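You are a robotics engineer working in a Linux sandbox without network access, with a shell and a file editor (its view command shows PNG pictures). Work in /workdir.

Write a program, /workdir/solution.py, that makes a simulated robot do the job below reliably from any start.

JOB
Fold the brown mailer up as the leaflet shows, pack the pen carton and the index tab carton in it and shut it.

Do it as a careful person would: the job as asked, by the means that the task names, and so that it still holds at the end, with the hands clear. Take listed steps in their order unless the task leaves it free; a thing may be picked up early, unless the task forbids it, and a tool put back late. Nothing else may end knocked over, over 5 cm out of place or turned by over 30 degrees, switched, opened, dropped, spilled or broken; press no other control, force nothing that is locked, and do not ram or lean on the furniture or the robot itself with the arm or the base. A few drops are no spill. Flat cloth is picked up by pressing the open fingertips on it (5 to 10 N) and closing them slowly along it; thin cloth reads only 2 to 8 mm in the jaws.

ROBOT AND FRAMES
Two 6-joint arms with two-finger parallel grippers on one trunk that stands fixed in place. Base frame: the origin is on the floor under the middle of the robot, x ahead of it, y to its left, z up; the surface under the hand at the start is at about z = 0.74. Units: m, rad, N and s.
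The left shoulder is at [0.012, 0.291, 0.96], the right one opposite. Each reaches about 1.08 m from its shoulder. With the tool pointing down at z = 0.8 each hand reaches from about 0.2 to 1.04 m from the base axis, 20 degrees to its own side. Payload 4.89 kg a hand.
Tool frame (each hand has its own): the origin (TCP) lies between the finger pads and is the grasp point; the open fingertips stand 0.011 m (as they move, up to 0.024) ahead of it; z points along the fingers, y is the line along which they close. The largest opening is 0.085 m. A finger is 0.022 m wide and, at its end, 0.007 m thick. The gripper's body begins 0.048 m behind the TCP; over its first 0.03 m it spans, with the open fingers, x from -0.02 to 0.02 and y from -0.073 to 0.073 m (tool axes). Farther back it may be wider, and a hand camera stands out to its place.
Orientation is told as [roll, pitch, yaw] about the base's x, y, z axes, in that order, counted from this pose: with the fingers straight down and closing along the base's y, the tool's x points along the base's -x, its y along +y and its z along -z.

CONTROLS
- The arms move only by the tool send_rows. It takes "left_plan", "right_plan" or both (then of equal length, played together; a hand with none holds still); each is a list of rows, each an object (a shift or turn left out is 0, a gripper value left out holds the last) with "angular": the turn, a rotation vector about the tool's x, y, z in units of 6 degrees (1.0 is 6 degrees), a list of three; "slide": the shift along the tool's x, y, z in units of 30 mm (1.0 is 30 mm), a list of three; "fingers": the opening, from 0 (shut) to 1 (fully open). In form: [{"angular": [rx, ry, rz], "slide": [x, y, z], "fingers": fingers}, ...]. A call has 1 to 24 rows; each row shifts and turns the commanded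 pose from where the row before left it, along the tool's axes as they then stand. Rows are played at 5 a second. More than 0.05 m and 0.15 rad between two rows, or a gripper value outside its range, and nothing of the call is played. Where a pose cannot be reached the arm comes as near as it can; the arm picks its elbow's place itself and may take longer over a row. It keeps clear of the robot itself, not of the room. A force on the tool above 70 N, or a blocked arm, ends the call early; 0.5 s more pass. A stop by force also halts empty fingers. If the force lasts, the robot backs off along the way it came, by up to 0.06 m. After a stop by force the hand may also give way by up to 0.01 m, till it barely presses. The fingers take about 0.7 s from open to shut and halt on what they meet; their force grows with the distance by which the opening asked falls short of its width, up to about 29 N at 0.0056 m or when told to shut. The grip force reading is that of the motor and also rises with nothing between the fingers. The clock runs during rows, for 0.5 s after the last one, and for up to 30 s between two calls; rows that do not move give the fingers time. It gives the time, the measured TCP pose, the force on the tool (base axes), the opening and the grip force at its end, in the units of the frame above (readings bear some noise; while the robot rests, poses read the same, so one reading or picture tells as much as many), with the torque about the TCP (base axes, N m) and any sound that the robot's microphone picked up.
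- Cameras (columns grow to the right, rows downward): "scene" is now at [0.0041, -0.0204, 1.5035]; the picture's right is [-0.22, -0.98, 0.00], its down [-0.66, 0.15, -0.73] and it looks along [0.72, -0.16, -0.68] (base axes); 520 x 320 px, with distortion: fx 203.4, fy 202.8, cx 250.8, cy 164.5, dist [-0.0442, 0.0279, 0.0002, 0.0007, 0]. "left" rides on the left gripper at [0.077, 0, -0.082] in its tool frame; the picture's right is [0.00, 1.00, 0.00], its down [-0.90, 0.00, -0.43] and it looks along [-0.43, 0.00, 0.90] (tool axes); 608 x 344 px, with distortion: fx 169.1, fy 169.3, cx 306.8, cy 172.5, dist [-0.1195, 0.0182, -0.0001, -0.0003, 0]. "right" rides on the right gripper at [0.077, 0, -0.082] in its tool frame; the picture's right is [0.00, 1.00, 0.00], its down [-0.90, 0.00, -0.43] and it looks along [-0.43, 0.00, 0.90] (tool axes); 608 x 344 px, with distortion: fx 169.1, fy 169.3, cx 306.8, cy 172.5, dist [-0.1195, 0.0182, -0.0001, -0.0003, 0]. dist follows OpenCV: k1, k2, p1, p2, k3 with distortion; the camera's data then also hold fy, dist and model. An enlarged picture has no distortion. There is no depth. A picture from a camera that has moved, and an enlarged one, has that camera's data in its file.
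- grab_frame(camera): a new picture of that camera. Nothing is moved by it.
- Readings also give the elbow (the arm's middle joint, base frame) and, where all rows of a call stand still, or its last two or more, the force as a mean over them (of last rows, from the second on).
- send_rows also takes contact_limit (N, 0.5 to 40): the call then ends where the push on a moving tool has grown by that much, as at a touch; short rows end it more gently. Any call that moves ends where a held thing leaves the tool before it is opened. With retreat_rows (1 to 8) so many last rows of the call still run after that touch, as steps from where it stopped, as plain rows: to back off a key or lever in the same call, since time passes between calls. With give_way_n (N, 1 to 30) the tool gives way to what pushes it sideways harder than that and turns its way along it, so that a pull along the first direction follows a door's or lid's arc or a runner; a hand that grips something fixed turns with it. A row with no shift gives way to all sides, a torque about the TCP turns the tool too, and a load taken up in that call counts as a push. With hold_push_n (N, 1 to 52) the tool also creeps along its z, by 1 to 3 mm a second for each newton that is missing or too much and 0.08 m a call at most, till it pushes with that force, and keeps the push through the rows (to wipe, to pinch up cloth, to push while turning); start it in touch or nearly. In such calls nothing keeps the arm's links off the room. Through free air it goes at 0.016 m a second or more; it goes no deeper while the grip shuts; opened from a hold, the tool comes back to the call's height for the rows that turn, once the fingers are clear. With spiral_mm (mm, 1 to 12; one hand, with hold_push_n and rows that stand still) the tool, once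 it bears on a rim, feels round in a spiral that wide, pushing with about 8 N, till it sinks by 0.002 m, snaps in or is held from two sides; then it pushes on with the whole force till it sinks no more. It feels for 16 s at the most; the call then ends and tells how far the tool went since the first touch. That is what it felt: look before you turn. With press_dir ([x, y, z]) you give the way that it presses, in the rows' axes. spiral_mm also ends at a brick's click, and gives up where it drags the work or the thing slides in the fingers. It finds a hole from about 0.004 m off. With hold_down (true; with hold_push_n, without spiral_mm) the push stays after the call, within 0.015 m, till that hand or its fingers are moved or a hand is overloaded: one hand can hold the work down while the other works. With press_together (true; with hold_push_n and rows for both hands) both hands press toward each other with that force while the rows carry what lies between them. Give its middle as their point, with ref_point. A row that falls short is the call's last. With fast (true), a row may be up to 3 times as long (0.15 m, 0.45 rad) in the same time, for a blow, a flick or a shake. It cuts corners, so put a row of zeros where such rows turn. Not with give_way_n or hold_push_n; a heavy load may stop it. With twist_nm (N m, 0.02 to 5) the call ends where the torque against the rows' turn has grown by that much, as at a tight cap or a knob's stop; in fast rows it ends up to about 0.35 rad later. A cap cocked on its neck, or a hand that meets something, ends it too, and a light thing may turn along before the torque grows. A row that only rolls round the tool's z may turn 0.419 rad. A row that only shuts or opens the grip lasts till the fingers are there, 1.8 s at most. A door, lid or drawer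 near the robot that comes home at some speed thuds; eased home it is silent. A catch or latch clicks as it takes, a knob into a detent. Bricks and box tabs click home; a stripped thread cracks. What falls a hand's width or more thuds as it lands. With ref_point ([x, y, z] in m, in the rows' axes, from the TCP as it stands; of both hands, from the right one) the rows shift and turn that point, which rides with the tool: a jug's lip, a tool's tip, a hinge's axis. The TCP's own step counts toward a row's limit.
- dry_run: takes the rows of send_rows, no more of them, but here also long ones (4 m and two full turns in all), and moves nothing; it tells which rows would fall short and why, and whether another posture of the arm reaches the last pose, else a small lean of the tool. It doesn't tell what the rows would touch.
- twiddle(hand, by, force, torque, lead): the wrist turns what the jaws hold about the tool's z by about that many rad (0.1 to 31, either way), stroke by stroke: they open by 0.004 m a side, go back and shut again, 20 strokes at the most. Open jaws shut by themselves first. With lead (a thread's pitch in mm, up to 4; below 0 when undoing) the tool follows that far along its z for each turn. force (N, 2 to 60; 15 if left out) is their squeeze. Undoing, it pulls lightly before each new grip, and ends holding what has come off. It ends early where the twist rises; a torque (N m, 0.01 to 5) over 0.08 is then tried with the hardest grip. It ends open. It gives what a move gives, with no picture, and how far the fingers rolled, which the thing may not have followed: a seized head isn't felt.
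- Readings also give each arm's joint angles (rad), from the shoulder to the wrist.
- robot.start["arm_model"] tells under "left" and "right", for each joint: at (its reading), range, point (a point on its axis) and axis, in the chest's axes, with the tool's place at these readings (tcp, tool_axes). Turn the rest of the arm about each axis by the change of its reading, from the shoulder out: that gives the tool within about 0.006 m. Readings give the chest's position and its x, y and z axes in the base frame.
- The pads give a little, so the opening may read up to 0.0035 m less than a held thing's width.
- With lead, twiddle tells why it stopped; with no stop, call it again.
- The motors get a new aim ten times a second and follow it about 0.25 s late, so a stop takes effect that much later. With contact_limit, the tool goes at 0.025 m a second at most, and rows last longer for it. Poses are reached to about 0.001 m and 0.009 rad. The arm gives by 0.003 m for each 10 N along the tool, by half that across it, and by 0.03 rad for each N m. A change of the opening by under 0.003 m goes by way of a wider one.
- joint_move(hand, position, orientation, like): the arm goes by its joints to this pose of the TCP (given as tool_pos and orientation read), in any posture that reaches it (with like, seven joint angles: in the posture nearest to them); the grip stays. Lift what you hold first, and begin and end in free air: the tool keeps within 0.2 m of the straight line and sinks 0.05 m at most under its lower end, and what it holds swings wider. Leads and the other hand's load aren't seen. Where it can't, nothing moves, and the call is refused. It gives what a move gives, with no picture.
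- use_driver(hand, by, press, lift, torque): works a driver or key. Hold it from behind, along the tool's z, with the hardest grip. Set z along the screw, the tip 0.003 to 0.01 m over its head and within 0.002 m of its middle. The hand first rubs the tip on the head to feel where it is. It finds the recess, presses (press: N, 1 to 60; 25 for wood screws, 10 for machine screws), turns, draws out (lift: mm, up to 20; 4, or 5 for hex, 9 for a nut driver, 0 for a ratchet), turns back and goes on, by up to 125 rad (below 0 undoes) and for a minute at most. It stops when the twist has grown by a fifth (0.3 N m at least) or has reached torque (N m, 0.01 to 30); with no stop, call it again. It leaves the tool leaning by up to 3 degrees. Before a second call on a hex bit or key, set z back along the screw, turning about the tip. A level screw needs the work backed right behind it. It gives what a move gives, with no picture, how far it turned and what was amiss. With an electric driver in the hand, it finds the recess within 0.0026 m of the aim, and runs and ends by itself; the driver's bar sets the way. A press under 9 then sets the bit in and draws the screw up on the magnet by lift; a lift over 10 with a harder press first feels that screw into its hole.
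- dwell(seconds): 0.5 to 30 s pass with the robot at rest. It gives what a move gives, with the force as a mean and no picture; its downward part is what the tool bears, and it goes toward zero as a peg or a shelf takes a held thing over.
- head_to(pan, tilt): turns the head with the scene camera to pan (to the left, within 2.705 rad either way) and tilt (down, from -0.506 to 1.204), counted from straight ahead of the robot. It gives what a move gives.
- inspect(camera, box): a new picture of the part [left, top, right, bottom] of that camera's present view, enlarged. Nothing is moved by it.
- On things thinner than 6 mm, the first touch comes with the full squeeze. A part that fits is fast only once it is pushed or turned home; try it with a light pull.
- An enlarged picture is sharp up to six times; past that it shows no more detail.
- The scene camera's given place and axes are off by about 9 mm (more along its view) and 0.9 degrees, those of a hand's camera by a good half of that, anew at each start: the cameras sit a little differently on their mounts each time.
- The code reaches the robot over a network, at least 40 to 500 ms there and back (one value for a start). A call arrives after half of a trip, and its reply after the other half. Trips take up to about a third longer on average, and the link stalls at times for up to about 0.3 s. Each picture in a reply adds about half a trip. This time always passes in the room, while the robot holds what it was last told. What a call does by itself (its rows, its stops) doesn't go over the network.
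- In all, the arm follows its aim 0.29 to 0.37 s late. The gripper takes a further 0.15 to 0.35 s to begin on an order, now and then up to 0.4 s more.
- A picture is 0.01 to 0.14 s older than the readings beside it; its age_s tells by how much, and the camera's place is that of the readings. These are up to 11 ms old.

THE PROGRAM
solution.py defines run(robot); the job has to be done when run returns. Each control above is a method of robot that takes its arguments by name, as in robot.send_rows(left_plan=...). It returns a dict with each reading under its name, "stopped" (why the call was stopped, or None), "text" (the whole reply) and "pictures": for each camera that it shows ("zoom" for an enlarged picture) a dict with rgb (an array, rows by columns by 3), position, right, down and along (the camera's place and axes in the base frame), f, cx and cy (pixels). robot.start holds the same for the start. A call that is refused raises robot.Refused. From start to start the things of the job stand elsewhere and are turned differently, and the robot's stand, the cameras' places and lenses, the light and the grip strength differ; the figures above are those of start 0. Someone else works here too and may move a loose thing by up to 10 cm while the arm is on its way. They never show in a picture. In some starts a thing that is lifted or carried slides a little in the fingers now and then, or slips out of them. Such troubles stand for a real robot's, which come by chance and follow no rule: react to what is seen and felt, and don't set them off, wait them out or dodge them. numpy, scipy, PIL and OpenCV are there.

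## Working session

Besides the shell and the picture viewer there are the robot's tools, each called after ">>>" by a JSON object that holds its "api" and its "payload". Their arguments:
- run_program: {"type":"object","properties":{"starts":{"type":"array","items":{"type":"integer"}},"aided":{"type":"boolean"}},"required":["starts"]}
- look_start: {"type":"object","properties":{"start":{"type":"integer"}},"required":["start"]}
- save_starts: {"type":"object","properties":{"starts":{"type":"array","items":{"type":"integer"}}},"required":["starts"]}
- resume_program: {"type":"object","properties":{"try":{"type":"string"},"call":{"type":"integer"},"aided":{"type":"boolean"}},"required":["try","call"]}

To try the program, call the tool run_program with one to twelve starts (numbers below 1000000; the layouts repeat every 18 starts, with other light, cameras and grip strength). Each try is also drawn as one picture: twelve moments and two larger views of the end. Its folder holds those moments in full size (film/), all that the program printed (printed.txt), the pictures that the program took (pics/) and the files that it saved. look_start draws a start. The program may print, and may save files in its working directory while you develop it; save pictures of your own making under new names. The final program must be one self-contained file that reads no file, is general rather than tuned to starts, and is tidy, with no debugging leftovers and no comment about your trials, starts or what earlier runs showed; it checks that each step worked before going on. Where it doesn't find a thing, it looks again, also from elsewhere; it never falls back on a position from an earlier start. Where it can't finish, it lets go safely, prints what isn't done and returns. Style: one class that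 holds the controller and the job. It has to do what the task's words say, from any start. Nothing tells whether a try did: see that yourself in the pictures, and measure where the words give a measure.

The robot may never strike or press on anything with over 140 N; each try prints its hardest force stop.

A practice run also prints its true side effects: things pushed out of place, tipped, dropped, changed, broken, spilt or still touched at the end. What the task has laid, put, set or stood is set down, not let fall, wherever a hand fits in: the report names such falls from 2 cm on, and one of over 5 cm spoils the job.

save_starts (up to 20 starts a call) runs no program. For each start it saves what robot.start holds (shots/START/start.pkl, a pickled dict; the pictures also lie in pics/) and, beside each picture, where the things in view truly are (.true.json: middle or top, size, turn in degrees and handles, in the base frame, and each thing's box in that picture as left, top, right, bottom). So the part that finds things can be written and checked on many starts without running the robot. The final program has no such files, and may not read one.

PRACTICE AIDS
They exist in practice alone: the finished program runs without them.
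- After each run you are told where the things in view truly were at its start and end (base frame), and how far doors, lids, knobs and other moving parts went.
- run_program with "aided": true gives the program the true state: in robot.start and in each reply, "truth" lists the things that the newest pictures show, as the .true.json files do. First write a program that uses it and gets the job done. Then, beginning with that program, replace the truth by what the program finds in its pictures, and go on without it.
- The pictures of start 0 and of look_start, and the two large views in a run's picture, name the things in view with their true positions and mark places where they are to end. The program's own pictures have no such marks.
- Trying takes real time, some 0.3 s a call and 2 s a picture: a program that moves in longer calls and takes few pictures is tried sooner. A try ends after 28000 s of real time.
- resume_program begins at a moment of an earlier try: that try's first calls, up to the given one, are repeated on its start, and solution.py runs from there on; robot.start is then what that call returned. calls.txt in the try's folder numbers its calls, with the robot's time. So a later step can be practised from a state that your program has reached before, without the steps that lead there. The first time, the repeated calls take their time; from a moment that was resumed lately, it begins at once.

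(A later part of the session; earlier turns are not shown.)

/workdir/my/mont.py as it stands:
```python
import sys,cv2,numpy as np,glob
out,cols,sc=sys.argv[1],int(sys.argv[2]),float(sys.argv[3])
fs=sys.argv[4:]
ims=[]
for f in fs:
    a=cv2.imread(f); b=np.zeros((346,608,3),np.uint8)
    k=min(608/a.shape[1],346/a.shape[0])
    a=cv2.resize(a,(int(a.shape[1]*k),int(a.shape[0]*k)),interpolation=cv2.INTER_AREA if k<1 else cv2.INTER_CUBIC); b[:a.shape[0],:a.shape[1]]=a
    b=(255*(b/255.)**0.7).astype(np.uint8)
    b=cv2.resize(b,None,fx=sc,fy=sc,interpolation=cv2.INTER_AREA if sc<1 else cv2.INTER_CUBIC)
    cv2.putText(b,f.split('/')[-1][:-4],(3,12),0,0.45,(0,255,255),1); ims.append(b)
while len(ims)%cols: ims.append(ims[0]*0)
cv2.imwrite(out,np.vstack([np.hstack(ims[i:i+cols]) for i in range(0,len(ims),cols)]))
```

```bash
cd /workdir; ls -ld --time-style=full-iso runs/03[5-9]* runs/04*; cat runs/035*/calls.txt; python my/mont.py my/a.png 3 0.8 $(ls runs/036*/pics/*.png | tail -9)
```

```text
drwxr-xr-x 4 agent agent 4096 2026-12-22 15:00:24.908824739 +0000 runs/035_start0
drwxr-xr-x 4 agent agent 4096 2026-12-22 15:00:46.424823773 +0000 runs/035_start1
drwxr-xr-x 4 agent agent 4096 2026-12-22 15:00:42.568823946 +0000 runs/035_start13
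drwxr-xr-x 4 agent agent 4096 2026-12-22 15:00:44.200823873 +0000 runs/035_start14
drwxr-xr-x 4 agent agent 4096 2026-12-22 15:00:41.560823991 +0000 runs/035_start2
drwxr-xr-x 4 agent agent 4096 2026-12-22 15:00:25.440824715 +0000 runs/035_start4
drwxr-xr-x 4 agent agent 4096 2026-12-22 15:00:24.476824758 +0000 runs/035_start7
drwxr-xr-x 4 agent agent 4096 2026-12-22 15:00:26.384824673 +0000 runs/035_start8
1 2.8 s send_rows
2 2.9 s grab_frame
3 3.1 s grab_frame
4 3.3 s inspect
5 6.9 s send_rows
6 7.1 s grab_frame
7 7.3 s grab_frame
8 7.5 s inspect
9 12.3 s send_rows
10 12.4 s grab_frame
11 12.7 s grab_frame
12 12.8 s inspect
1 3.2 s send_rows
2 3.5 s grab_frame
3 4.0 s grab_frame
4 4.5 s inspect
5 8.5 s send_rows
6 8.8 s grab_frame
7 9.3 s grab_frame
8 9.8 s inspect
9 15.3 s send_rows
10 15.6 s grab_frame
11 16.1 s grab_frame
12 16.6 s inspect
1 2.5 s send_rows
2 2.5 s grab_frame
3 2.7 s grab_frame
4 2.8 s inspect
5 6.3 s send_rows
6 6.4 s grab_frame
7 6.5 s grab_frame
8 6.7 s inspect
9 11.6 s send_rows
10 11.6 s grab_frame
11 11.8 s grab_frame
12 11.9 s inspect
1 3.4 s send_rows
2 3.4 s grab_frame
3 3.5 s grab_frame
4 3.6 s inspect
5 7.2 s send_rows
6 7.2 s grab_frame
7 7.3 s grab_frame
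8 7.4 s inspect
9 12.2 s send_rows
10 12.2 s grab_frame
11 12.3 s grab_frame
12 12.4 s inspect
1 2.6 s send_rows
2 2.6 s grab_frame
3 2.7 s grab_frame
4 2.8 s inspect
5 6.4 s send_rows
6 6.5 s grab_frame
7 6.6 s grab_frame
8 6.7 s inspect
9 11.6 s send_rows
10 11.7 s grab_frame
11 11.8 s grab_frame
12 11.9 s inspect
1 2.6 s send_rows
2 2.8 s grab_frame
3 3.2 s grab_frame
4 3.5 s inspect
5 7.2 s send_rows
6 7.4 s grab_frame
7 7.7 s grab_frame
8 8.0 s inspect
9 12.9 s send_rows
10 13.1 s grab_frame
11 13.4 s grab_frame
12 13.7 s inspect
1 2.7 s send_rows
2 3.0 s grab_frame
3 3.5 s grab_frame
4 3.9 s inspect
5 7.9 s send_rows
6 8.2 s grab_frame
7 8.7 s grab_frame
8 9.1 s inspect
9 14.1 s send_rows
10 14.4 s grab_frame
11 14.9 s grab_frame
12 15.4 s inspect
1 2.8 s send_rows
2 3.0 s grab_frame
3 3.5 s grab_frame
4 3.9 s inspect
5 7.6 s send_rows
6 7.8 s grab_frame
7 8.2 s grab_frame
8 8.6 s inspect
9 13.8 s send_rows
10 14.0 s grab_frame
11 14.3 s grab_frame
12 14.7 s inspectls: cannot access 'runs/04*': No such file or directory
ls: cannot access 'runs/036*/pics/*.png': No such file or directory
Traceback (most recent call last):
  File "/workdir/my/mont.py", line 13, in <module>
    cv2.imwrite(out,np.vstack([np.hstack(ims[i:i+cols]) for i in range(0,len(ims),cols)]))
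                    ~~~~~~~~~^^^^^^^^^^^^^^^^^^^^^^^^^^^^^^^^^^^^^^^^^^^^^^^^^^^^^^^^^^^^
ValueError: need at least one array to concatenate
```

View /workdir/my/a.png

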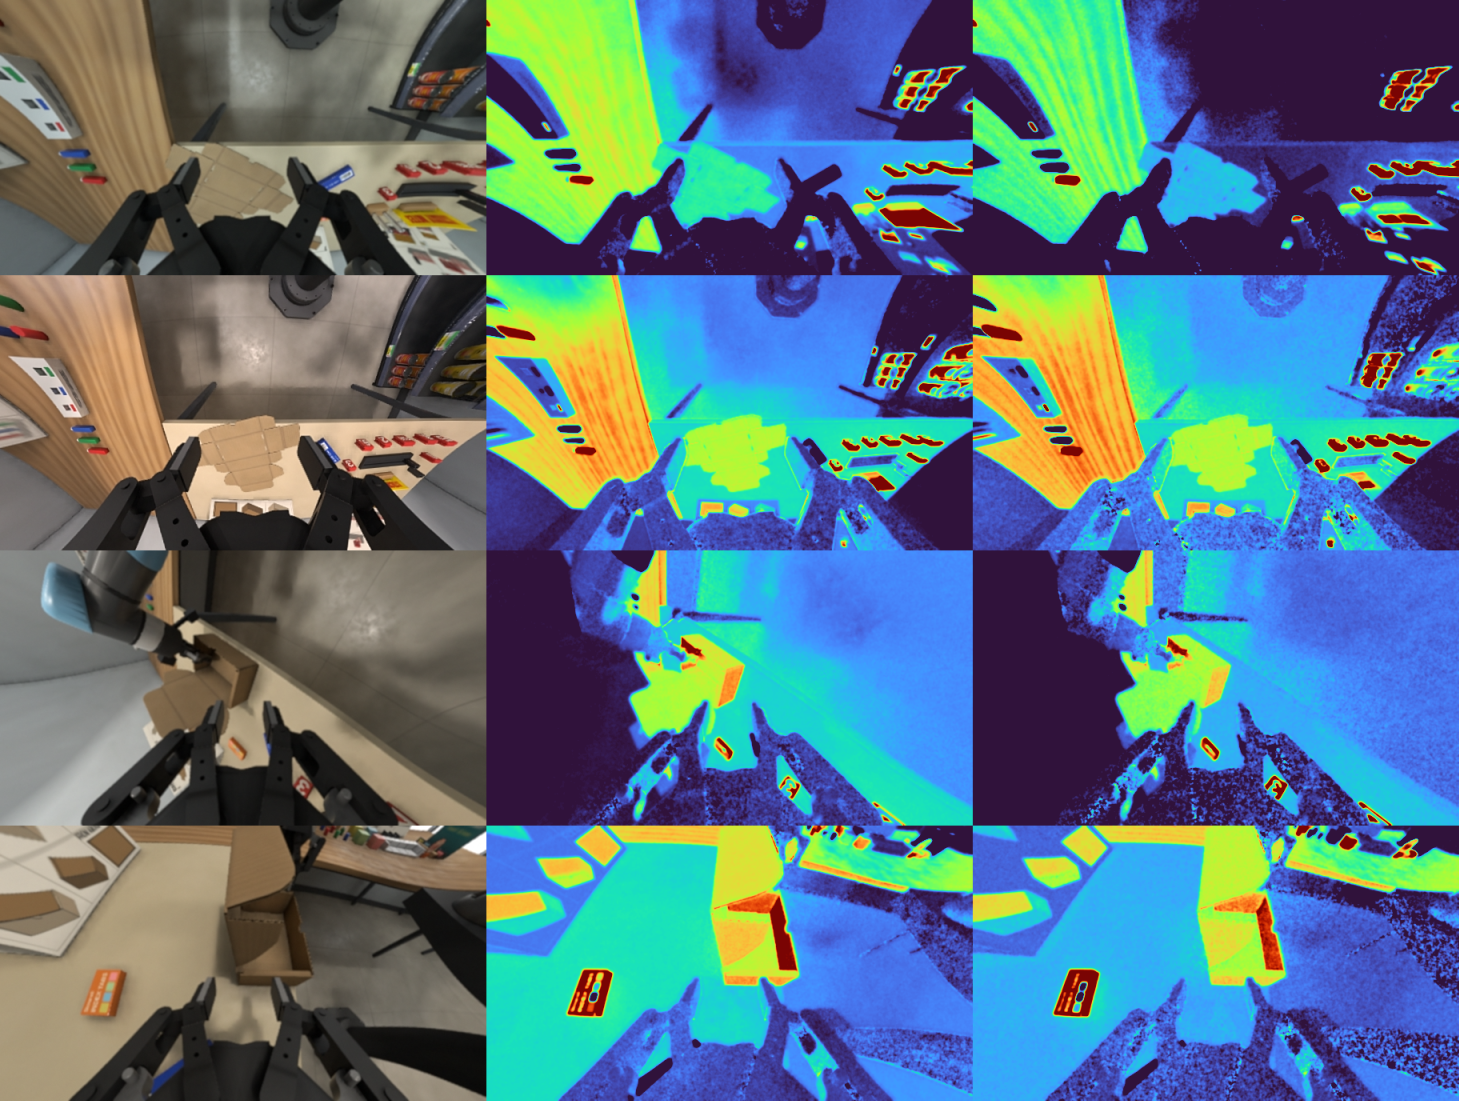

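```bash
cd /workdir; ls; ls src my runs | head -150; cat src/a_head.py src/c_motion.py
```

```text
my
pics
runs
shots
solution.py
src
start0
my:
a.png
b.png
dump.py
e1.py
e10.py
e11.py
e12.py
e13.py
e14.py
e15.py
e16.py
e17.py
e18.py
e2.py
e3.py
e4.py
e5.py
e6.py
e7.py
e8.py
e9.py
fake.py
l.sh
lib.py
mont.py
s011.pkl
s024.pkl
scenes0.png
scenes1.png
t.py
t1.py
t2.py
v.sh

runs:
002_start2
003_start2
004_start17
005_start17
006_start17
007_start17
008_start17
009_start17
010_start17
011_start5
012_start5
013_start5
014_start5
015_start5
016_start5
017_start5
018_start5
019_start5
020_start5
021_start5
022_start5
023_start5
024_start5
025_start5
026_start5
027_start5
028_start5
029_start5
030_start5
031_start5
032_start5
033_start5
034_start5
035_start0
035_start1
035_start13
035_start14
035_start2
035_start4
035_start7
035_start8

src:
a_head.py
c_motion.py
"""Fold the brown mailer, pack the pen carton and the index tab carton in it, and shut it.

Lengths are in mm and angles in degrees; they are converted where the robot is called.
The mailer's own frame lies under the middle of its base: X runs along the front wall to
the right, Y toward the lid and Z up. A `side` is +1 for the right and -1 for the left, and
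names a half of the mailer as well as the hand that works on it.
"""
import re
from collections import namedtuple

import cv2
import numpy as np
from scipy.spatial.transform import Rotation

LEFT, RIGHT = -1, 1
NAME = {LEFT: "left", RIGHT: "right"}
UP = np.array([0.0, 0.0, 1.0])


# ---------------------------------------------------------------------------- geometry

def sin(angle):
    return np.sin(np.radians(angle))


def cos(angle):
    return np.cos(np.radians(angle))


def wrap(angle, period=360):
    return (angle + period / 2) % period - period / 2


def unit(v):
    v = np.asarray(v, float)
    return v / np.maximum(np.linalg.norm(v, axis=-1, keepdims=True), 1e-9)


def turned(rotvec):
    return Rotation.from_rotvec(np.asarray(rotvec, float), degrees=True).as_matrix()


def angle_between(a, b):
    return np.degrees(Rotation.from_matrix(a.T @ b).magnitude())


def spaced(outline, spacing):
    """Evenly spaced points on a closed outline, and its direction at each of them."""
    points, ways = [], []
    for a, b in zip(outline, np.roll(outline, -1, axis=0)):
        count = int(round(np.linalg.norm(b - a) / spacing))
        points += [a + (b - a) * (i + 0.5) / count for i in range(count)]
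        ways += [unit(b - a)] * count
    return np.reshape(points, (-1, 2)), np.reshape(ways, (-1, 2))


# ---------------------------------------------------------------------------- the robot

Pose = namedtuple("Pose", "tcp axes gap step", defaults=(45,))
FINGERS_DOWN = np.diag([-1.0, 1.0, -1.0])
FULL_GAP = 85
PAD_WIDTH, PAD_DEPTH = 22, 6.5
HAND_CAMERA = np.array([77.0, 0.0, -82.0])


def tool_axes(along, camera):
    """Tool axes with the fingers along one direction and the camera toward another."""
    z = unit(along)
    x = unit(camera - z * np.dot(camera, z))
    return np.column_stack([x, np.cross(z, x), z])


def lean_and_roll(axes):
    """Split tool axes into a lean from the vertical (two parts) and a roll of the wrist."""
    z = axes[:, 2]
    lean = unit(np.cross(-UP, z)) * np.degrees(np.arccos(np.clip(-z[2], -1, 1)))
    rest = turned(-lean) @ axes @ FINGERS_DOWN
    return np.array([lean[0], lean[1], np.degrees(np.arctan2(rest[1, 0], rest[0, 0]))])


def leaned_and_rolled(parts):
    return turned([parts[0], parts[1], 0]) @ turned(UP * parts[2]) @ FINGERS_DOWN


def tips_at(point, axes, gap=0, x=0, y=0, back=0):
    """The pose that has the spot (x, y) of the fingertips' plane `back` short of a point."""
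    ahead = np.sqrt(57.5 ** 2 - (gap / 2 - 5.7) ** 2) - 33.4
    return Pose(point - axes @ [x, y, ahead + back], axes, gap)


def shifted(pose, by):
    return pose._replace(tcp=pose.tcp + by, step=45)


def slowly(step, *poses):
    """The same poses, to be reached in rows no longer than `step`."""
    return [pose._replace(step=step) for pose in poses]


def viewing(target, distance, heading, lean, roll):
    """A pose that leans toward a heading and has a target in its camera's clear view."""
    axes = leaned_and_rolled([lean * sin(heading), -lean * cos(heading), roll])
    sight = np.array([-sin(10), 0, cos(10)])
    return Pose(target - axes @ (HAND_CAMERA + distance * sight), axes, FULL_GAP)


def shoulder(side):
    return np.array([60.0, -420.0 * side, 960.0])


def reach_to_spare(side, pose):
    """How much farther the arm could stretch at a pose; below zero if it can't take it."""
    mirror = np.diag([1.0, side, 1.0])
    x, y, z = (mirror @ pose.axes @ mirror).T
    wrist = mirror @ (pose.tcp - shoulder(side)) - 242 * z
    pan = np.arctan2(wrist[1], wrist[0]) - np.arcsin(min(1, 134 / np.hypot(*wrist[:2])))
    across = np.array([-np.sin(pan), np.cos(pan), 0])
    link = unit(np.cross(z, across))
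    if abs(z @ across) > 0.92 or abs(np.arctan2(y @ link, -x @ link)) > 2.9:
        return -100.0
    return 817 - np.linalg.norm(wrist - 100 * link - 134 * across)


    # ------------------------------------------------------------------------ moving

    def measured(self, side):
        name = NAME[side]
        axes = Rotation.from_euler("xyz", self.reply[name + "_orientation"]).as_matrix()
        return Pose(1000 * np.array(self.reply[name + "_tool_pos"]), axes @ FINGERS_DOWN,
                    1000 * self.reply[name + "_gripper_width"])

    def force(self, side):
        return np.array(self.reply[NAME[side] + "_force"])

    def rebase(self, side):
        """Count further steps from where the hand really is."""
        self.aim[side] = self.measured(side)._replace(gap=self.aim[side].gap)

    def rows_along(self, side, waypoints):
        rows, here = [], self.aim[side]
        for goal in waypoints:
            first, last = lean_and_roll(here.axes), lean_and_roll(goal.axes)
            way = [leaned_and_rolled(parts) for parts in np.linspace(first, last, 9)]
            turn = 8 * max(map(angle_between, way, way[1:]))
            count = int(max(np.linalg.norm(goal.tcp - here.tcp) / goal.step, turn / 8.2)) + 1
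            rows += [Pose(here.tcp + share * (goal.tcp - here.tcp),
                          leaned_and_rolled(first + share * (last - first)), goal.gap)
                     for share in np.arange(1, count + 1) / count]
            here = goal
        return rows

    def send(self, rows):
        plans = {}
        for side, poses in rows.items():
            plan = plans[NAME[side] + "_plan"] = []
            for pose in poses:
                last = self.aim[side]
                turn = Rotation.from_matrix(last.axes.T @ pose.axes).as_rotvec(degrees=True)
                plan.append({"slide": (last.axes.T @ (pose.tcp - last.tcp) / 30).tolist(),
                             "angular": (turn / 6).tolist(),
                             "fingers": float(np.clip(pose.gap / FULL_GAP, 0, 1))})
                self.aim[side] = pose
        self.reply = self.robot.send_rows(**plans)
        for line in self.reply["text"].splitlines():
            if line.startswith("heard"):
                self.clicks += line.count("click")

    def move_both(self, ways, free=False, carrying=False):
        """Lead the hands through their waypoints; False if what they carry is lost.

        `free` says that the hands end in free air, so that their error can be taken out.
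        """
        rows = {side: self.rows_along(side, way) for side, way in ways.items()}
        count = max(map(len, rows.values()))
        rows = {side: way + way[-1:] * (count - len(way)) for side, way in rows.items()}
        done = stops = 0
        while done < count:
            self.send({side: way[done:done + 24] for side, way in rows.items()})
            stop = self.reply["stopped"]
            if stop:
                # A stop relaxes both arms, so a hand that held something down presses anew.
                for side in NAME:
                    rows.setdefault(side, [self.aim[side]] * count)
                    self.rebase(side)
                stops += 1
                if "left the tool" not in stop or stops > 4:
                    raise RuntimeError(stop)
                if carrying:
                    return False
                row = re.search(r"row (\d+)", stop)
                done += max(int(row.group(1)) - 2, 0) if row else min(23, count - done - 1)
                rows = {side: self.rows_along(side, way[done:]) for side, way in rows.items()}
                done, count = 0, max(map(len, rows.values()))
                rows = {side: way + way[-1:] * (count - len(way)) for side, way in rows.items()}
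                continue
            done += 24
            for side in rows:
                short = np.linalg.norm(self.measured(side).tcp - self.aim[side].tcp)
                if short > 10 + 0.8 * np.linalg.norm(self.force(side)):
                    self.rebase(side)
                    raise RuntimeError(f"the {NAME[side]} arm fell {short:.0f} mm short")
        if free:
            for side in ways:
                self.rebase(side)
        return True

    def move(self, side, *waypoints, **how):
        return self.move_both({side: waypoints}, **how)
```

```bash
cd /workdir; cat my/lib.py; cat my/e6.py
```

```text
import numpy as np, pickle, json, cv2, time
from scipy.spatial.transform import Rotation as Rot, Slerp
np.set_printoptions(precision=4,suppress=True,linewidth=200)
_log=open('log.txt','w') if __name__!='lib' else None
def print(*a):
    import builtins; builtins.print(*a,file=_log,flush=True)
R0=np.diag([-1.,1.,-1.])
def rv(v): return Rot.from_rotvec(np.asarray(v,float)).as_matrix()
def rz(a): return rv([0,0,a])
def ry(a): return rv([0,a,0])
def rx(a): return rv([a,0,0])
D=np.radians
def unit(v):
    v=np.asarray(v,float); return v/np.linalg.norm(v)
def frame(z,x=None,y=None):
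    z=unit(z)
    if x is not None:
        x=unit(np.asarray(x,float)-z*np.dot(x,z)); y=np.cross(z,x)
    else:
        y=unit(np.asarray(y,float)-z*np.dot(y,z)); x=np.cross(y,z)
    return np.column_stack([x,y,z])
def sr(R):
    z=R[:,2]; ax=np.cross([0,0,-1.],z); n=np.linalg.norm(ax); w=ax/n*np.arctan2(n,-z[2]) if n>1e-9 else np.zeros(3)
    K=rv(-w)@R@R0.T; return np.array([w[0],w[1],np.arctan2(K[1,0],K[0,0])])
def rs(a): return rv([a[0],a[1],0])@rz(a[2])@R0
SKIP=()
class Bot:
    def __init__(s,robot):
        s.r=robot; s.last=robot.start; s.cmd={}; s.n=0; s.T={}
        for h in ('left','right'): s.sync(h)
        s.note(robot.start)
    def note(s,r):
        for t in r.get('truth',[]): s.T[t['name']]=t
        return r
    def meas(s,h):
        return np.array(s.last[h+'_tool_pos'],float), Rot.from_euler('xyz',s.last[h+'_orientation']).as_matrix()@R0
    def sync(s,h): s.cmd[h]=s.meas(h)
    def F(s,h): return np.array(s.last[h+'_force'])
    def interp(s,h,way,step,astep):
        p,R=s.cmd[h]; out=[]
        for w in way:
            q=p if w[0] is None else np.asarray(w[0],float); Q=R if len(w)<2 or w[1] is None else w[1]; g=w[2] if len(w)>2 else None
            a0=sr(R); d=sr(Q)-a0; fine=[rs(a0+d*f) for f in np.linspace(0,1,9)]; tot=8*max(Rot.from_matrix(u.T@v).magnitude() for u,v in zip(fine,fine[1:]))
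            n=int(max(1,np.ceil(np.linalg.norm(q-p)/step-1e-6),np.ceil(tot/astep-1e-6)))
            for i in range(1,n+1): out.append((p+(q-p)*i/n,rs(a0+d*i/n),g))
            p,R=q,Q
        return out
    def go(s,left=None,right=None,step=0.035,astep=0.14,sync=True,wait=0,**kw):
        P={h:s.interp(h,w,step,astep) for h,w in (('left',left),('right',right)) if w}
        n=max(len(v) for v in P.values())+wait
        for h in P: P[h]+= [P[h][-1]]*(n-len(P[h]))
        for i in range(0,n,24):
            a={}
            for h in P:
                rows=[]; p,R=s.cmd[h]
                for q,Q,g in P[h][i:i+24]:
                    row={'slide':(R.T@(q-p)/0.03).tolist(),'angular':(Rot.from_matrix(R.T@Q).as_rotvec()/D(6)).tolist()}
                    if g is not None: row['fingers']=float(np.clip(g/0.085,0,1))
                    rows.append(row); p,R=q,Q
                s.cmd[h]=(p,R); a[h+'_plan']=rows
            s.last=s.note(s.r.send_rows(**a,**kw)); s.n+=1
            if s.last['stopped']:
                if 'contact_limit' not in kw: raise RuntimeError(s.last['stopped'])
                for h in ('left','right'): s.sync(h)
                return s.last['stopped']
            for h in P:
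                e=np.linalg.norm(s.meas(h)[0]-s.cmd[h][0])
                if e>0.025: raise RuntimeError('fell short %s %.0f call %d'%(h,e*1e3,s.n))
            extra=[l for l in s.last['text'].split('\n') if not l.startswith(('left','right','time','chest','head','stops so'))]
            if extra and 'mean' not in extra[0] or len(extra)>1: print('  TEXT',extra)
        if sync:
            for h in P:
                e=np.linalg.norm(s.meas(h)[0]-s.cmd[h][0])
                if e>0.004: print('  OFF',h,round(e*1e3,1),'call',s.n)
                s.sync(h)
    def mv(s,h,*way,**kw): return s.go(**{h:list(way)},**kw)
    def st(s,h,tag=''):
        p,R=s.meas(h); c,C=s.cmd[h]
        print(f'[{s.n}]',tag,h[0],np.round(p*1e3,1),'e',np.round((p-c)*1e3,1),'F',s.last[h+'_force'],'w%.1f/%.0f'%(s.last[h+'_gripper_width']*1e3,s.last[h+'_grasp_force']),s.angs())
    def angs(s): return ' '.join(''.join(w[0] for w in k.split()[2:])+'=%.0f'%t['now'] for k,t in s.T.items() if 'now' in t and abs(t['now'])>1.5 and not (SKIP and k.endswith(SKIP)))
    def pic(s,c):
        s.n+=1; return s.note(s.r.grab_frame(camera=c))['pictures'][c]
    def zoom(s,c,box):
        s.n+=1; return s.note(s.r.inspect(camera=c,box=[int(b) for b in box]))['pictures']['zoom']
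    def dwell(s,t):
        s.n+=1; s.last=s.note(s.r.dwell(seconds=t))
    def ang(s,tag=''):
        print('   ANG',tag,{k.replace('brown mailer ',''):t['now'] for k,t in s.T.items() if 'now' in t and abs(t['now'])>0.4}, s.T['brown mailer']['centre'],s.T['brown mailer']['yaw'],s.T['brown mailer']['tilt'])
def ik(h,p,R):
    p=np.array(p,float)-[0,0,0.96]; R=R.copy()
    if h=='left':
        M=np.diag([1.,-1,1]); p=M@p; R=M@R@M
    z=R[:,2]; W=p-0.242*z-[0.06,-0.42,0]
    r=np.hypot(W[0],W[1]); q1=np.arctan2(W[1],W[0])-np.arcsin(0.134/r)
    er=np.array([np.cos(q1),np.sin(q1),0]); et=np.array([-er[1],er[0],0])
    d5=unit(np.cross(z,et)); q5=np.arccos(z@et)
    A=W-0.1*d5; a,c=A@er,A[2]; L=np.hypot(a,c)
    q3=np.arccos(np.clip((L*L-0.425**2-0.392**2)/(2*.425*.392),-1,1))
    q2=np.arctan2(a,c)-np.arctan2(.392*np.sin(q3),.425+.392*np.cos(q3))
    q4=q2+q3-np.arctan2(-d5[2],d5@er)
    q6=np.arctan2(R[:,1]@d5,-R[:,0]@d5)
    return np.array([q1,q2,0,q3,q4,q5,q6]),0.817-L
def project(c,P):
    P=np.asarray(P,float)-np.array(c['position']); z=P@np.array(c['along']); x=P@np.array(c['right'])/z; y=P@np.array(c['down'])/z
    if 'dist' in c:
        k1,k2,p1,p2,k3=c['dist']; r=x*x+y*y; g=1+k1*r+k2*r*r+k3*r**3
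        x,y=x*g+2*p1*x*y+p2*(r+2*x*x),y*g+p1*(r+2*y*y)+2*p2*x*y
    return np.stack([c['f']*x+c['cx'],c.get('fy',c['f'])*y+c['cy']],-1)
def rectify(c,o,ex,ey,w,h):
    u,v=np.meshgrid(np.arange(w),np.arange(h)); P=np.array(o)+u[...,None]*np.array(ex)+v[...,None]*np.array(ey)
    m=project(c,P).astype(np.float32); m[(P-np.array(c['position']))@np.array(c['along'])<0.01]=-9
    return cv2.remap(c['rgb'],m[...,0],m[...,1],cv2.INTER_CUBIC)
def loadpic(f):
    c=json.load(open(f[:-4]+'.json')); c['rgb']=cv2.imread(f)[:,:,::-1].copy(); return c
PIV={'':(0,0),'back wall':(0,53.9),'front wall':(0,-53.9),'left outer wall':(-93.2,0),'right outer wall':(93.2,0)}
def tpose(b):
    if 'fake' in b.last:
        if not hasattr(b,'O'): setpose(*b.last['fake'])
        return
    A=[];B=[]
    for t in b.T.values() if 'truth' not in b.last else b.last['truth']:
        k=t['name'][13:]
        if t['name'].startswith('brown') and k in PIV: A.append(PIV[k]); B.append(t.get('pivot',t['centre'])[:2])
    A=np.array(A)/1e3;B=np.array(B); m=b.T['brown mailer']
    a=(A-A.mean(0))@[1,1j]; c=(B-B.mean(0))@[1,1j]; yaw=np.angle((c*a.conj()).sum()+0.0035*np.exp(1j*D(m['yaw'])))
    b.RM=rz(yaw); b.O=np.r_[B.mean(0)-b.RM[:2,:2]@A.mean(0),0.74]
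    print('  pose',np.round(b.O*1e3,1),round(np.degrees(yaw),1),'tilt',m['tilt'])
def tip(g):
    return 23.8-57.2+np.sqrt(57.5**2-(g/2-5.7)**2)
def setup(robot):
    global b
    b=Bot(robot); tpose(b); return b
def M(x,y,z): return b.O+b.RM@np.array([x,y,z])/1e3
def V(x,y,z): return b.RM@np.array([x,y,z],float)
def at(P,R,g=0,off=(0,0,0)): return (P-R@(np.array(off)+[0,0,tip(g)])/1e3,R,g/1e3)
def press(h,P,R,g,F,clear=12):
    up=np.array([0,0,1e-3])
    b.mv(h,at(P+up*clear,R,g))
    b.mv(h,at(P-up*8,R,g),step=0.004,contact_limit=3)
    b.mv(h,(b.cmd[h][0]-up*F,),sync=False,wait=2,step=0.006); b.st(h,'press')
def look(c,P,w):
    cam=b.pic(c) if c!='scene' else b.r.start['pictures'].get('scene') or b.pic('scene')
    b.r.start['pictures'][c]=cam
    u=project(cam,P); b.zoom(c,[u[0]-w,u[1]-w*.6,u[0]+w,u[1]+w*.6])
S=lambda a:np.sin(D(a)); C=lambda a:np.cos(D(a))
def chk(h,ways):
    q=np.array([np.r_[ik(h,w[0],w[1])[0],ik(h,w[0],w[1])[1]] for w in ways]); print('  ik',h,'slack %.3f'%q[:,7].min(),'q5',q[:,5].min().round(2),q[:,5].max().round(2),'q6',q[:,6].min().round(2),q[:,6].max().round(2)); return ways

def H(s,a,X=55,r=26,t=32,g=3,back=0,dz=0,shut=True):
    u=np.array([0,-C(a),S(a)]); ex=np.array([s,0,0.])
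    R=frame(V(*(S(t)*ex-C(t)*u)),x=V(*ex)); P=np.array([-s*X,-53.9,1.5+dz])+r*u
    p,R,gg=at(M(*P),R,g,(0,0,back)); return p,R,(0 if g<=3 else gg)
def tq(h): return b.last[h+'_wrist_torque']

def setpose(x,y,yaw): b.O=np.array([x,y,0.74]); b.RM=rz(D(yaw))
def myaw(): return np.degrees(np.arctan2(b.RM[1,0],b.RM[0,0]))
def carry(h,x,y,yaw,**kw):
    p,R=b.cmd[h]; d=(yaw-myaw()+180)%360-180; n=int(max(abs(d)/6,np.linalg.norm([x,y]-b.O[:2])/0.02))+1; W=[]
    for f in np.arange(1,n+1)/n:
        Q=rz(D(d*f)); W.append((b.O+f*([x,y,0.74]-b.O)+Q@(p-b.O),Q@R))
    b.mv(h,*W,sync=False,step=0.045,**kw); setpose(x,y,yaw)
def mark(name):
    d={k:v for k,v in b.last.items() if k not in('pictures','truth')}; d['pose']=(b.O[0],b.O[1],myaw()); pickle.dump(d,open(name+'.pkl','wb')); print('  MARK',name,'after call',b.n)
def RW(s,tilt,lean=0): return frame(V(-s*S(tilt)*C(lean),S(lean),-C(tilt)*C(lean)),x=V(0,-1,0))
def earpose(s,sy,wall,al,r=30,v=17,extra=0,up=0):
    hh=1.5+4.6*S(max(al,0))+11*abs(C(al))+extra
    X=90+r*C(al)+hh*S(al); n=r*S(al)-hh*C(al)
    return at(M(s*X,sy*(53.9+v*C(wall)-n*S(wall)),1.5+v*S(wall)+n*C(wall)+up),RW(s,45,(6*np.clip(al/90,0,1) if sy>0 else 0)))
def ears(s,walls=(83,88)):
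    h='right' if s>0 else 'left'; o='left' if s>0 else 'right'
    for sy,w in zip((1,-1),walls):
        b.mv(h,earpose(s,sy,w,0,r=75,extra=8),earpose(s,sy,w,0,r=36,extra=8))
        b.mv(h,*[earpose(s,sy,w,a) for a in (0,15,30,45,60,75,90,105,120,135,150,155)],sync=False); b.pic(h); b.st(h)
        b.mv(h,*[earpose(s,sy,w,a) for a in (135,115,95,75)],at(M(s*170,sy*15,30),RW(s,45))); b.st(h)
def side(s):
    h='right' if s>0 else 'left'; o='left' if s>0 else 'right'; g=44
    def P(X,z,t,Y=0,g=g,l=0): return at(M(s*X,Y,z),RW(s,t,l),g,(0,s*g/2,0))
    b.mv(h,P(240,50,45,-25),P(242,-14,54,-25)); b.mv(h,P(212,-14,54,-25),step=0.02)
    def up(a): return P(93+112*C(a)+9*S(a),1.5+112*S(a)-9*C(a),np.interp(a,[20,90],[54,35]),np.interp(a,[30,70],[-25,0]))
    def over(a): r=np.interp(a,[0,90],[48,31]); return P(91-r*S(a)+8*C(a),64+r*C(a)+1.5*S(a),np.interp(a,[0,90],[35,25]))
    b.mv(h,*[up(a) for a in range(0,91,10)],sync=False); b.st(h)
    b.mv(h,*[over(a) for a in range(15,91,15)],sync=False,step=0.01); b.pic(h); b.st(h)
    b.mv(h,*[P(*w) for w in((58,55,20),(57,45,15),(56,35,8),(56,26,4))],sync=False,step=0.007); b.st(h)
    b.mv(h,P(67.5,28,0,28,l=40),sync=False,step=0.007); b.st(h)
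    def Q(z,g=9): return at(M(s*89.5,28,z+7),RW(s,0,40),g)
    b.mv(h,Q(15),wait=4,sync=False); b.pic(o); b.st(h)
    for z in (8,2,-4,-8,-12):
        b.mv(h,Q(z),sync=False,step=.002); b.st(h,z)
        if 'click' in b.last['text']: break
    b.mv(h,Q(8),sync=False,step=.006); b.mv(h,(None,None,0),wait=2,sync=False); b.st(h)

LID=[84.,84.]
def L(X,t,n):
    w,f=LID; return M(X,53.9+60.8*C(w)+t*C(f)-n*S(f),1.5+60.8*S(w)+t*S(f)+n*C(f))
def LV(X,t,n): f=LID[1]; return V(X,t*C(f)-n*S(f),t*S(f)+n*C(f))
def wingpose(s,u,n,g,t=55,tilt=50):
    R=frame(LV(-s*S(tilt),-C(tilt),0),x=LV(0,1,0))
    p,R,gg=at(L(s*(82.5+u),t,n-g/2),R,g,(11,0,0)); return p,R,(gg if g>3 else 0)
def tuckpose(X,u,n,g,tilt=0,s=1):
    R=frame(LV(-s*S(tilt),-C(tilt),0),x=LV(s,0,0))
    p,R,gg=at(L(X,104.7+u,n-g/2),R,g,(11,0,0)); return p,R,(gg if g>3 else 0)
def wing(s,dbg=True):
    h='right' if s>0 else 'left'; W=lambda u,n,g=0,**k:wingpose(s,u,n,g,**k)
    def sw(a,r=34): return W(r*C(a)+1.5*S(a),r*S(a)-(1.5+6.5*np.sign(C(a)))*abs(C(a))**.5)
    b.mv(h,W(75,-30),W(34,-30))
    for A in ((0,15,30,45),(60,75,90,105)):
        b.mv(h,*[sw(a) for a in A],sync=False,step=.015); b.pic(h); b.st(h,A[-1])
    b.mv(h,W(32,20),W(34,29,44),wait=2,sync=False); b.pic(h); b.st(h)
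    b.mv(h,W(0,29,44),W(-20,29,44),sync=False,step=.008); b.pic(h); b.st(h)
    b.mv(h,W(-28,22,30),wait=2,sync=False,step=.004); b.pic(h); b.st(h)
    b.mv(h,W(-34,12,14),wait=2,sync=False,step=.004); b.pic(h); b.st(h)
    b.mv(h,W(-36,3,3),wait=3,sync=False,step=.004); b.pic(h); b.st(h)
def unwing(s):
    h='right' if s>0 else 'left'
    b.mv(h,wingpose(s,-30,38,56),wait=1,sync=False,step=.003); b.mv(h,wingpose(s,30,38,56),step=.015); b.pic(h); b.st(h)
EDGE=0.68
def run(robot):
    b=setup(robot); h='left'
    def RT(side,lean): return frame(V(-S(side),-C(side)*S(lean),-C(side)*C(lean)),x=V(-1,0,0))
    up=(11,0,0); low=(11,0,0)
    HH=lambda a,**k:H(1,a,X=40,t=36,**k)
    p,R,g=HH(0,g=36,back=60)
    b.mv(h,(p+[-0.03,0.05,0.2],R,g),(p,R,g)); b.mv(h,HH(0,g=36,back=1),step=0.02)
    b.mv(h,HH(0),wait=4,sync=False); b.st(h)
    carry(h,EDGE+0.040,-0.28,-106); b.pic('right'); tpose(b)
    b.go(left=[HH(-8,dz=14)],right=[at(M(110,238,110),RT(56,0),0,up),at(M(100,238,23),RT(56,0),0,up)]); b.pic('right'); print(b.T.get('brown mailer tuck flap')); b.st(h)
    b.mv('right',at(M(60,238,22),RT(56,0),0,up),step=0.02)
    b.mv(h,HH(-2,dz=2),astep=0.03); b.mv(h,HH(-2,dz=2,g=36),wait=2); b.mv(h,HH(0,g=36,back=55))
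    b.pic('right'); tpose(b); print(b.T.get('brown mailer tuck flap')); mark('under')
    Rl=frame(V(0,S(58),-C(58)),x=V(0,-1,0))
    b.mv('left',(b.cmd[h][0]+[0,0,.06],),at(M(-20,-60,50),Rl,85,low),at(M(-20,-20,10),Rl,85,low))
    b.mv('left',at(M(-20,-20,-5),Rl,85,low),step=0.004,sync=False,wait=1); b.st('left'); tpose(b)
    K=dict(sync=False,step=0.025,astep=0.14); h='right'
    def arc(a):
        t=np.interp(a,[0,70,110],[184,184,50]); d=np.interp(a,[0,60,70],[11,10,8])
        side=np.interp(a,[0,50,80,110],[56,56,30,20]); lean=np.interp(a,[0,50,80,110,135],[0,0,30,15,0])
        return at(M(np.interp(a,[70,110],[60,40]),54+t*C(a)+d*S(a),1.5+t*S(a)-d*C(a)),RT(side,lean),0,up)
    for A in (range(12,31,6),range(36,61,6),range(65,81,5),range(85,111,5),range(115,136,5)):
        b.mv(h,*[arc(a) for a in A],**K); b.pic(h); b.st(h,A[-1]); print(b.F('left'))
    for i in range(2): b.dwell(10); b.st(h)
    R=arc(110)[1]
    b.mv(h,*[at(M(40,54+50*C(a)+8*S(a),1.5+50*S(a)-8*C(a)),R,0,up) for a in (120,105,95)],**K); b.st(h); mark('bw')
```

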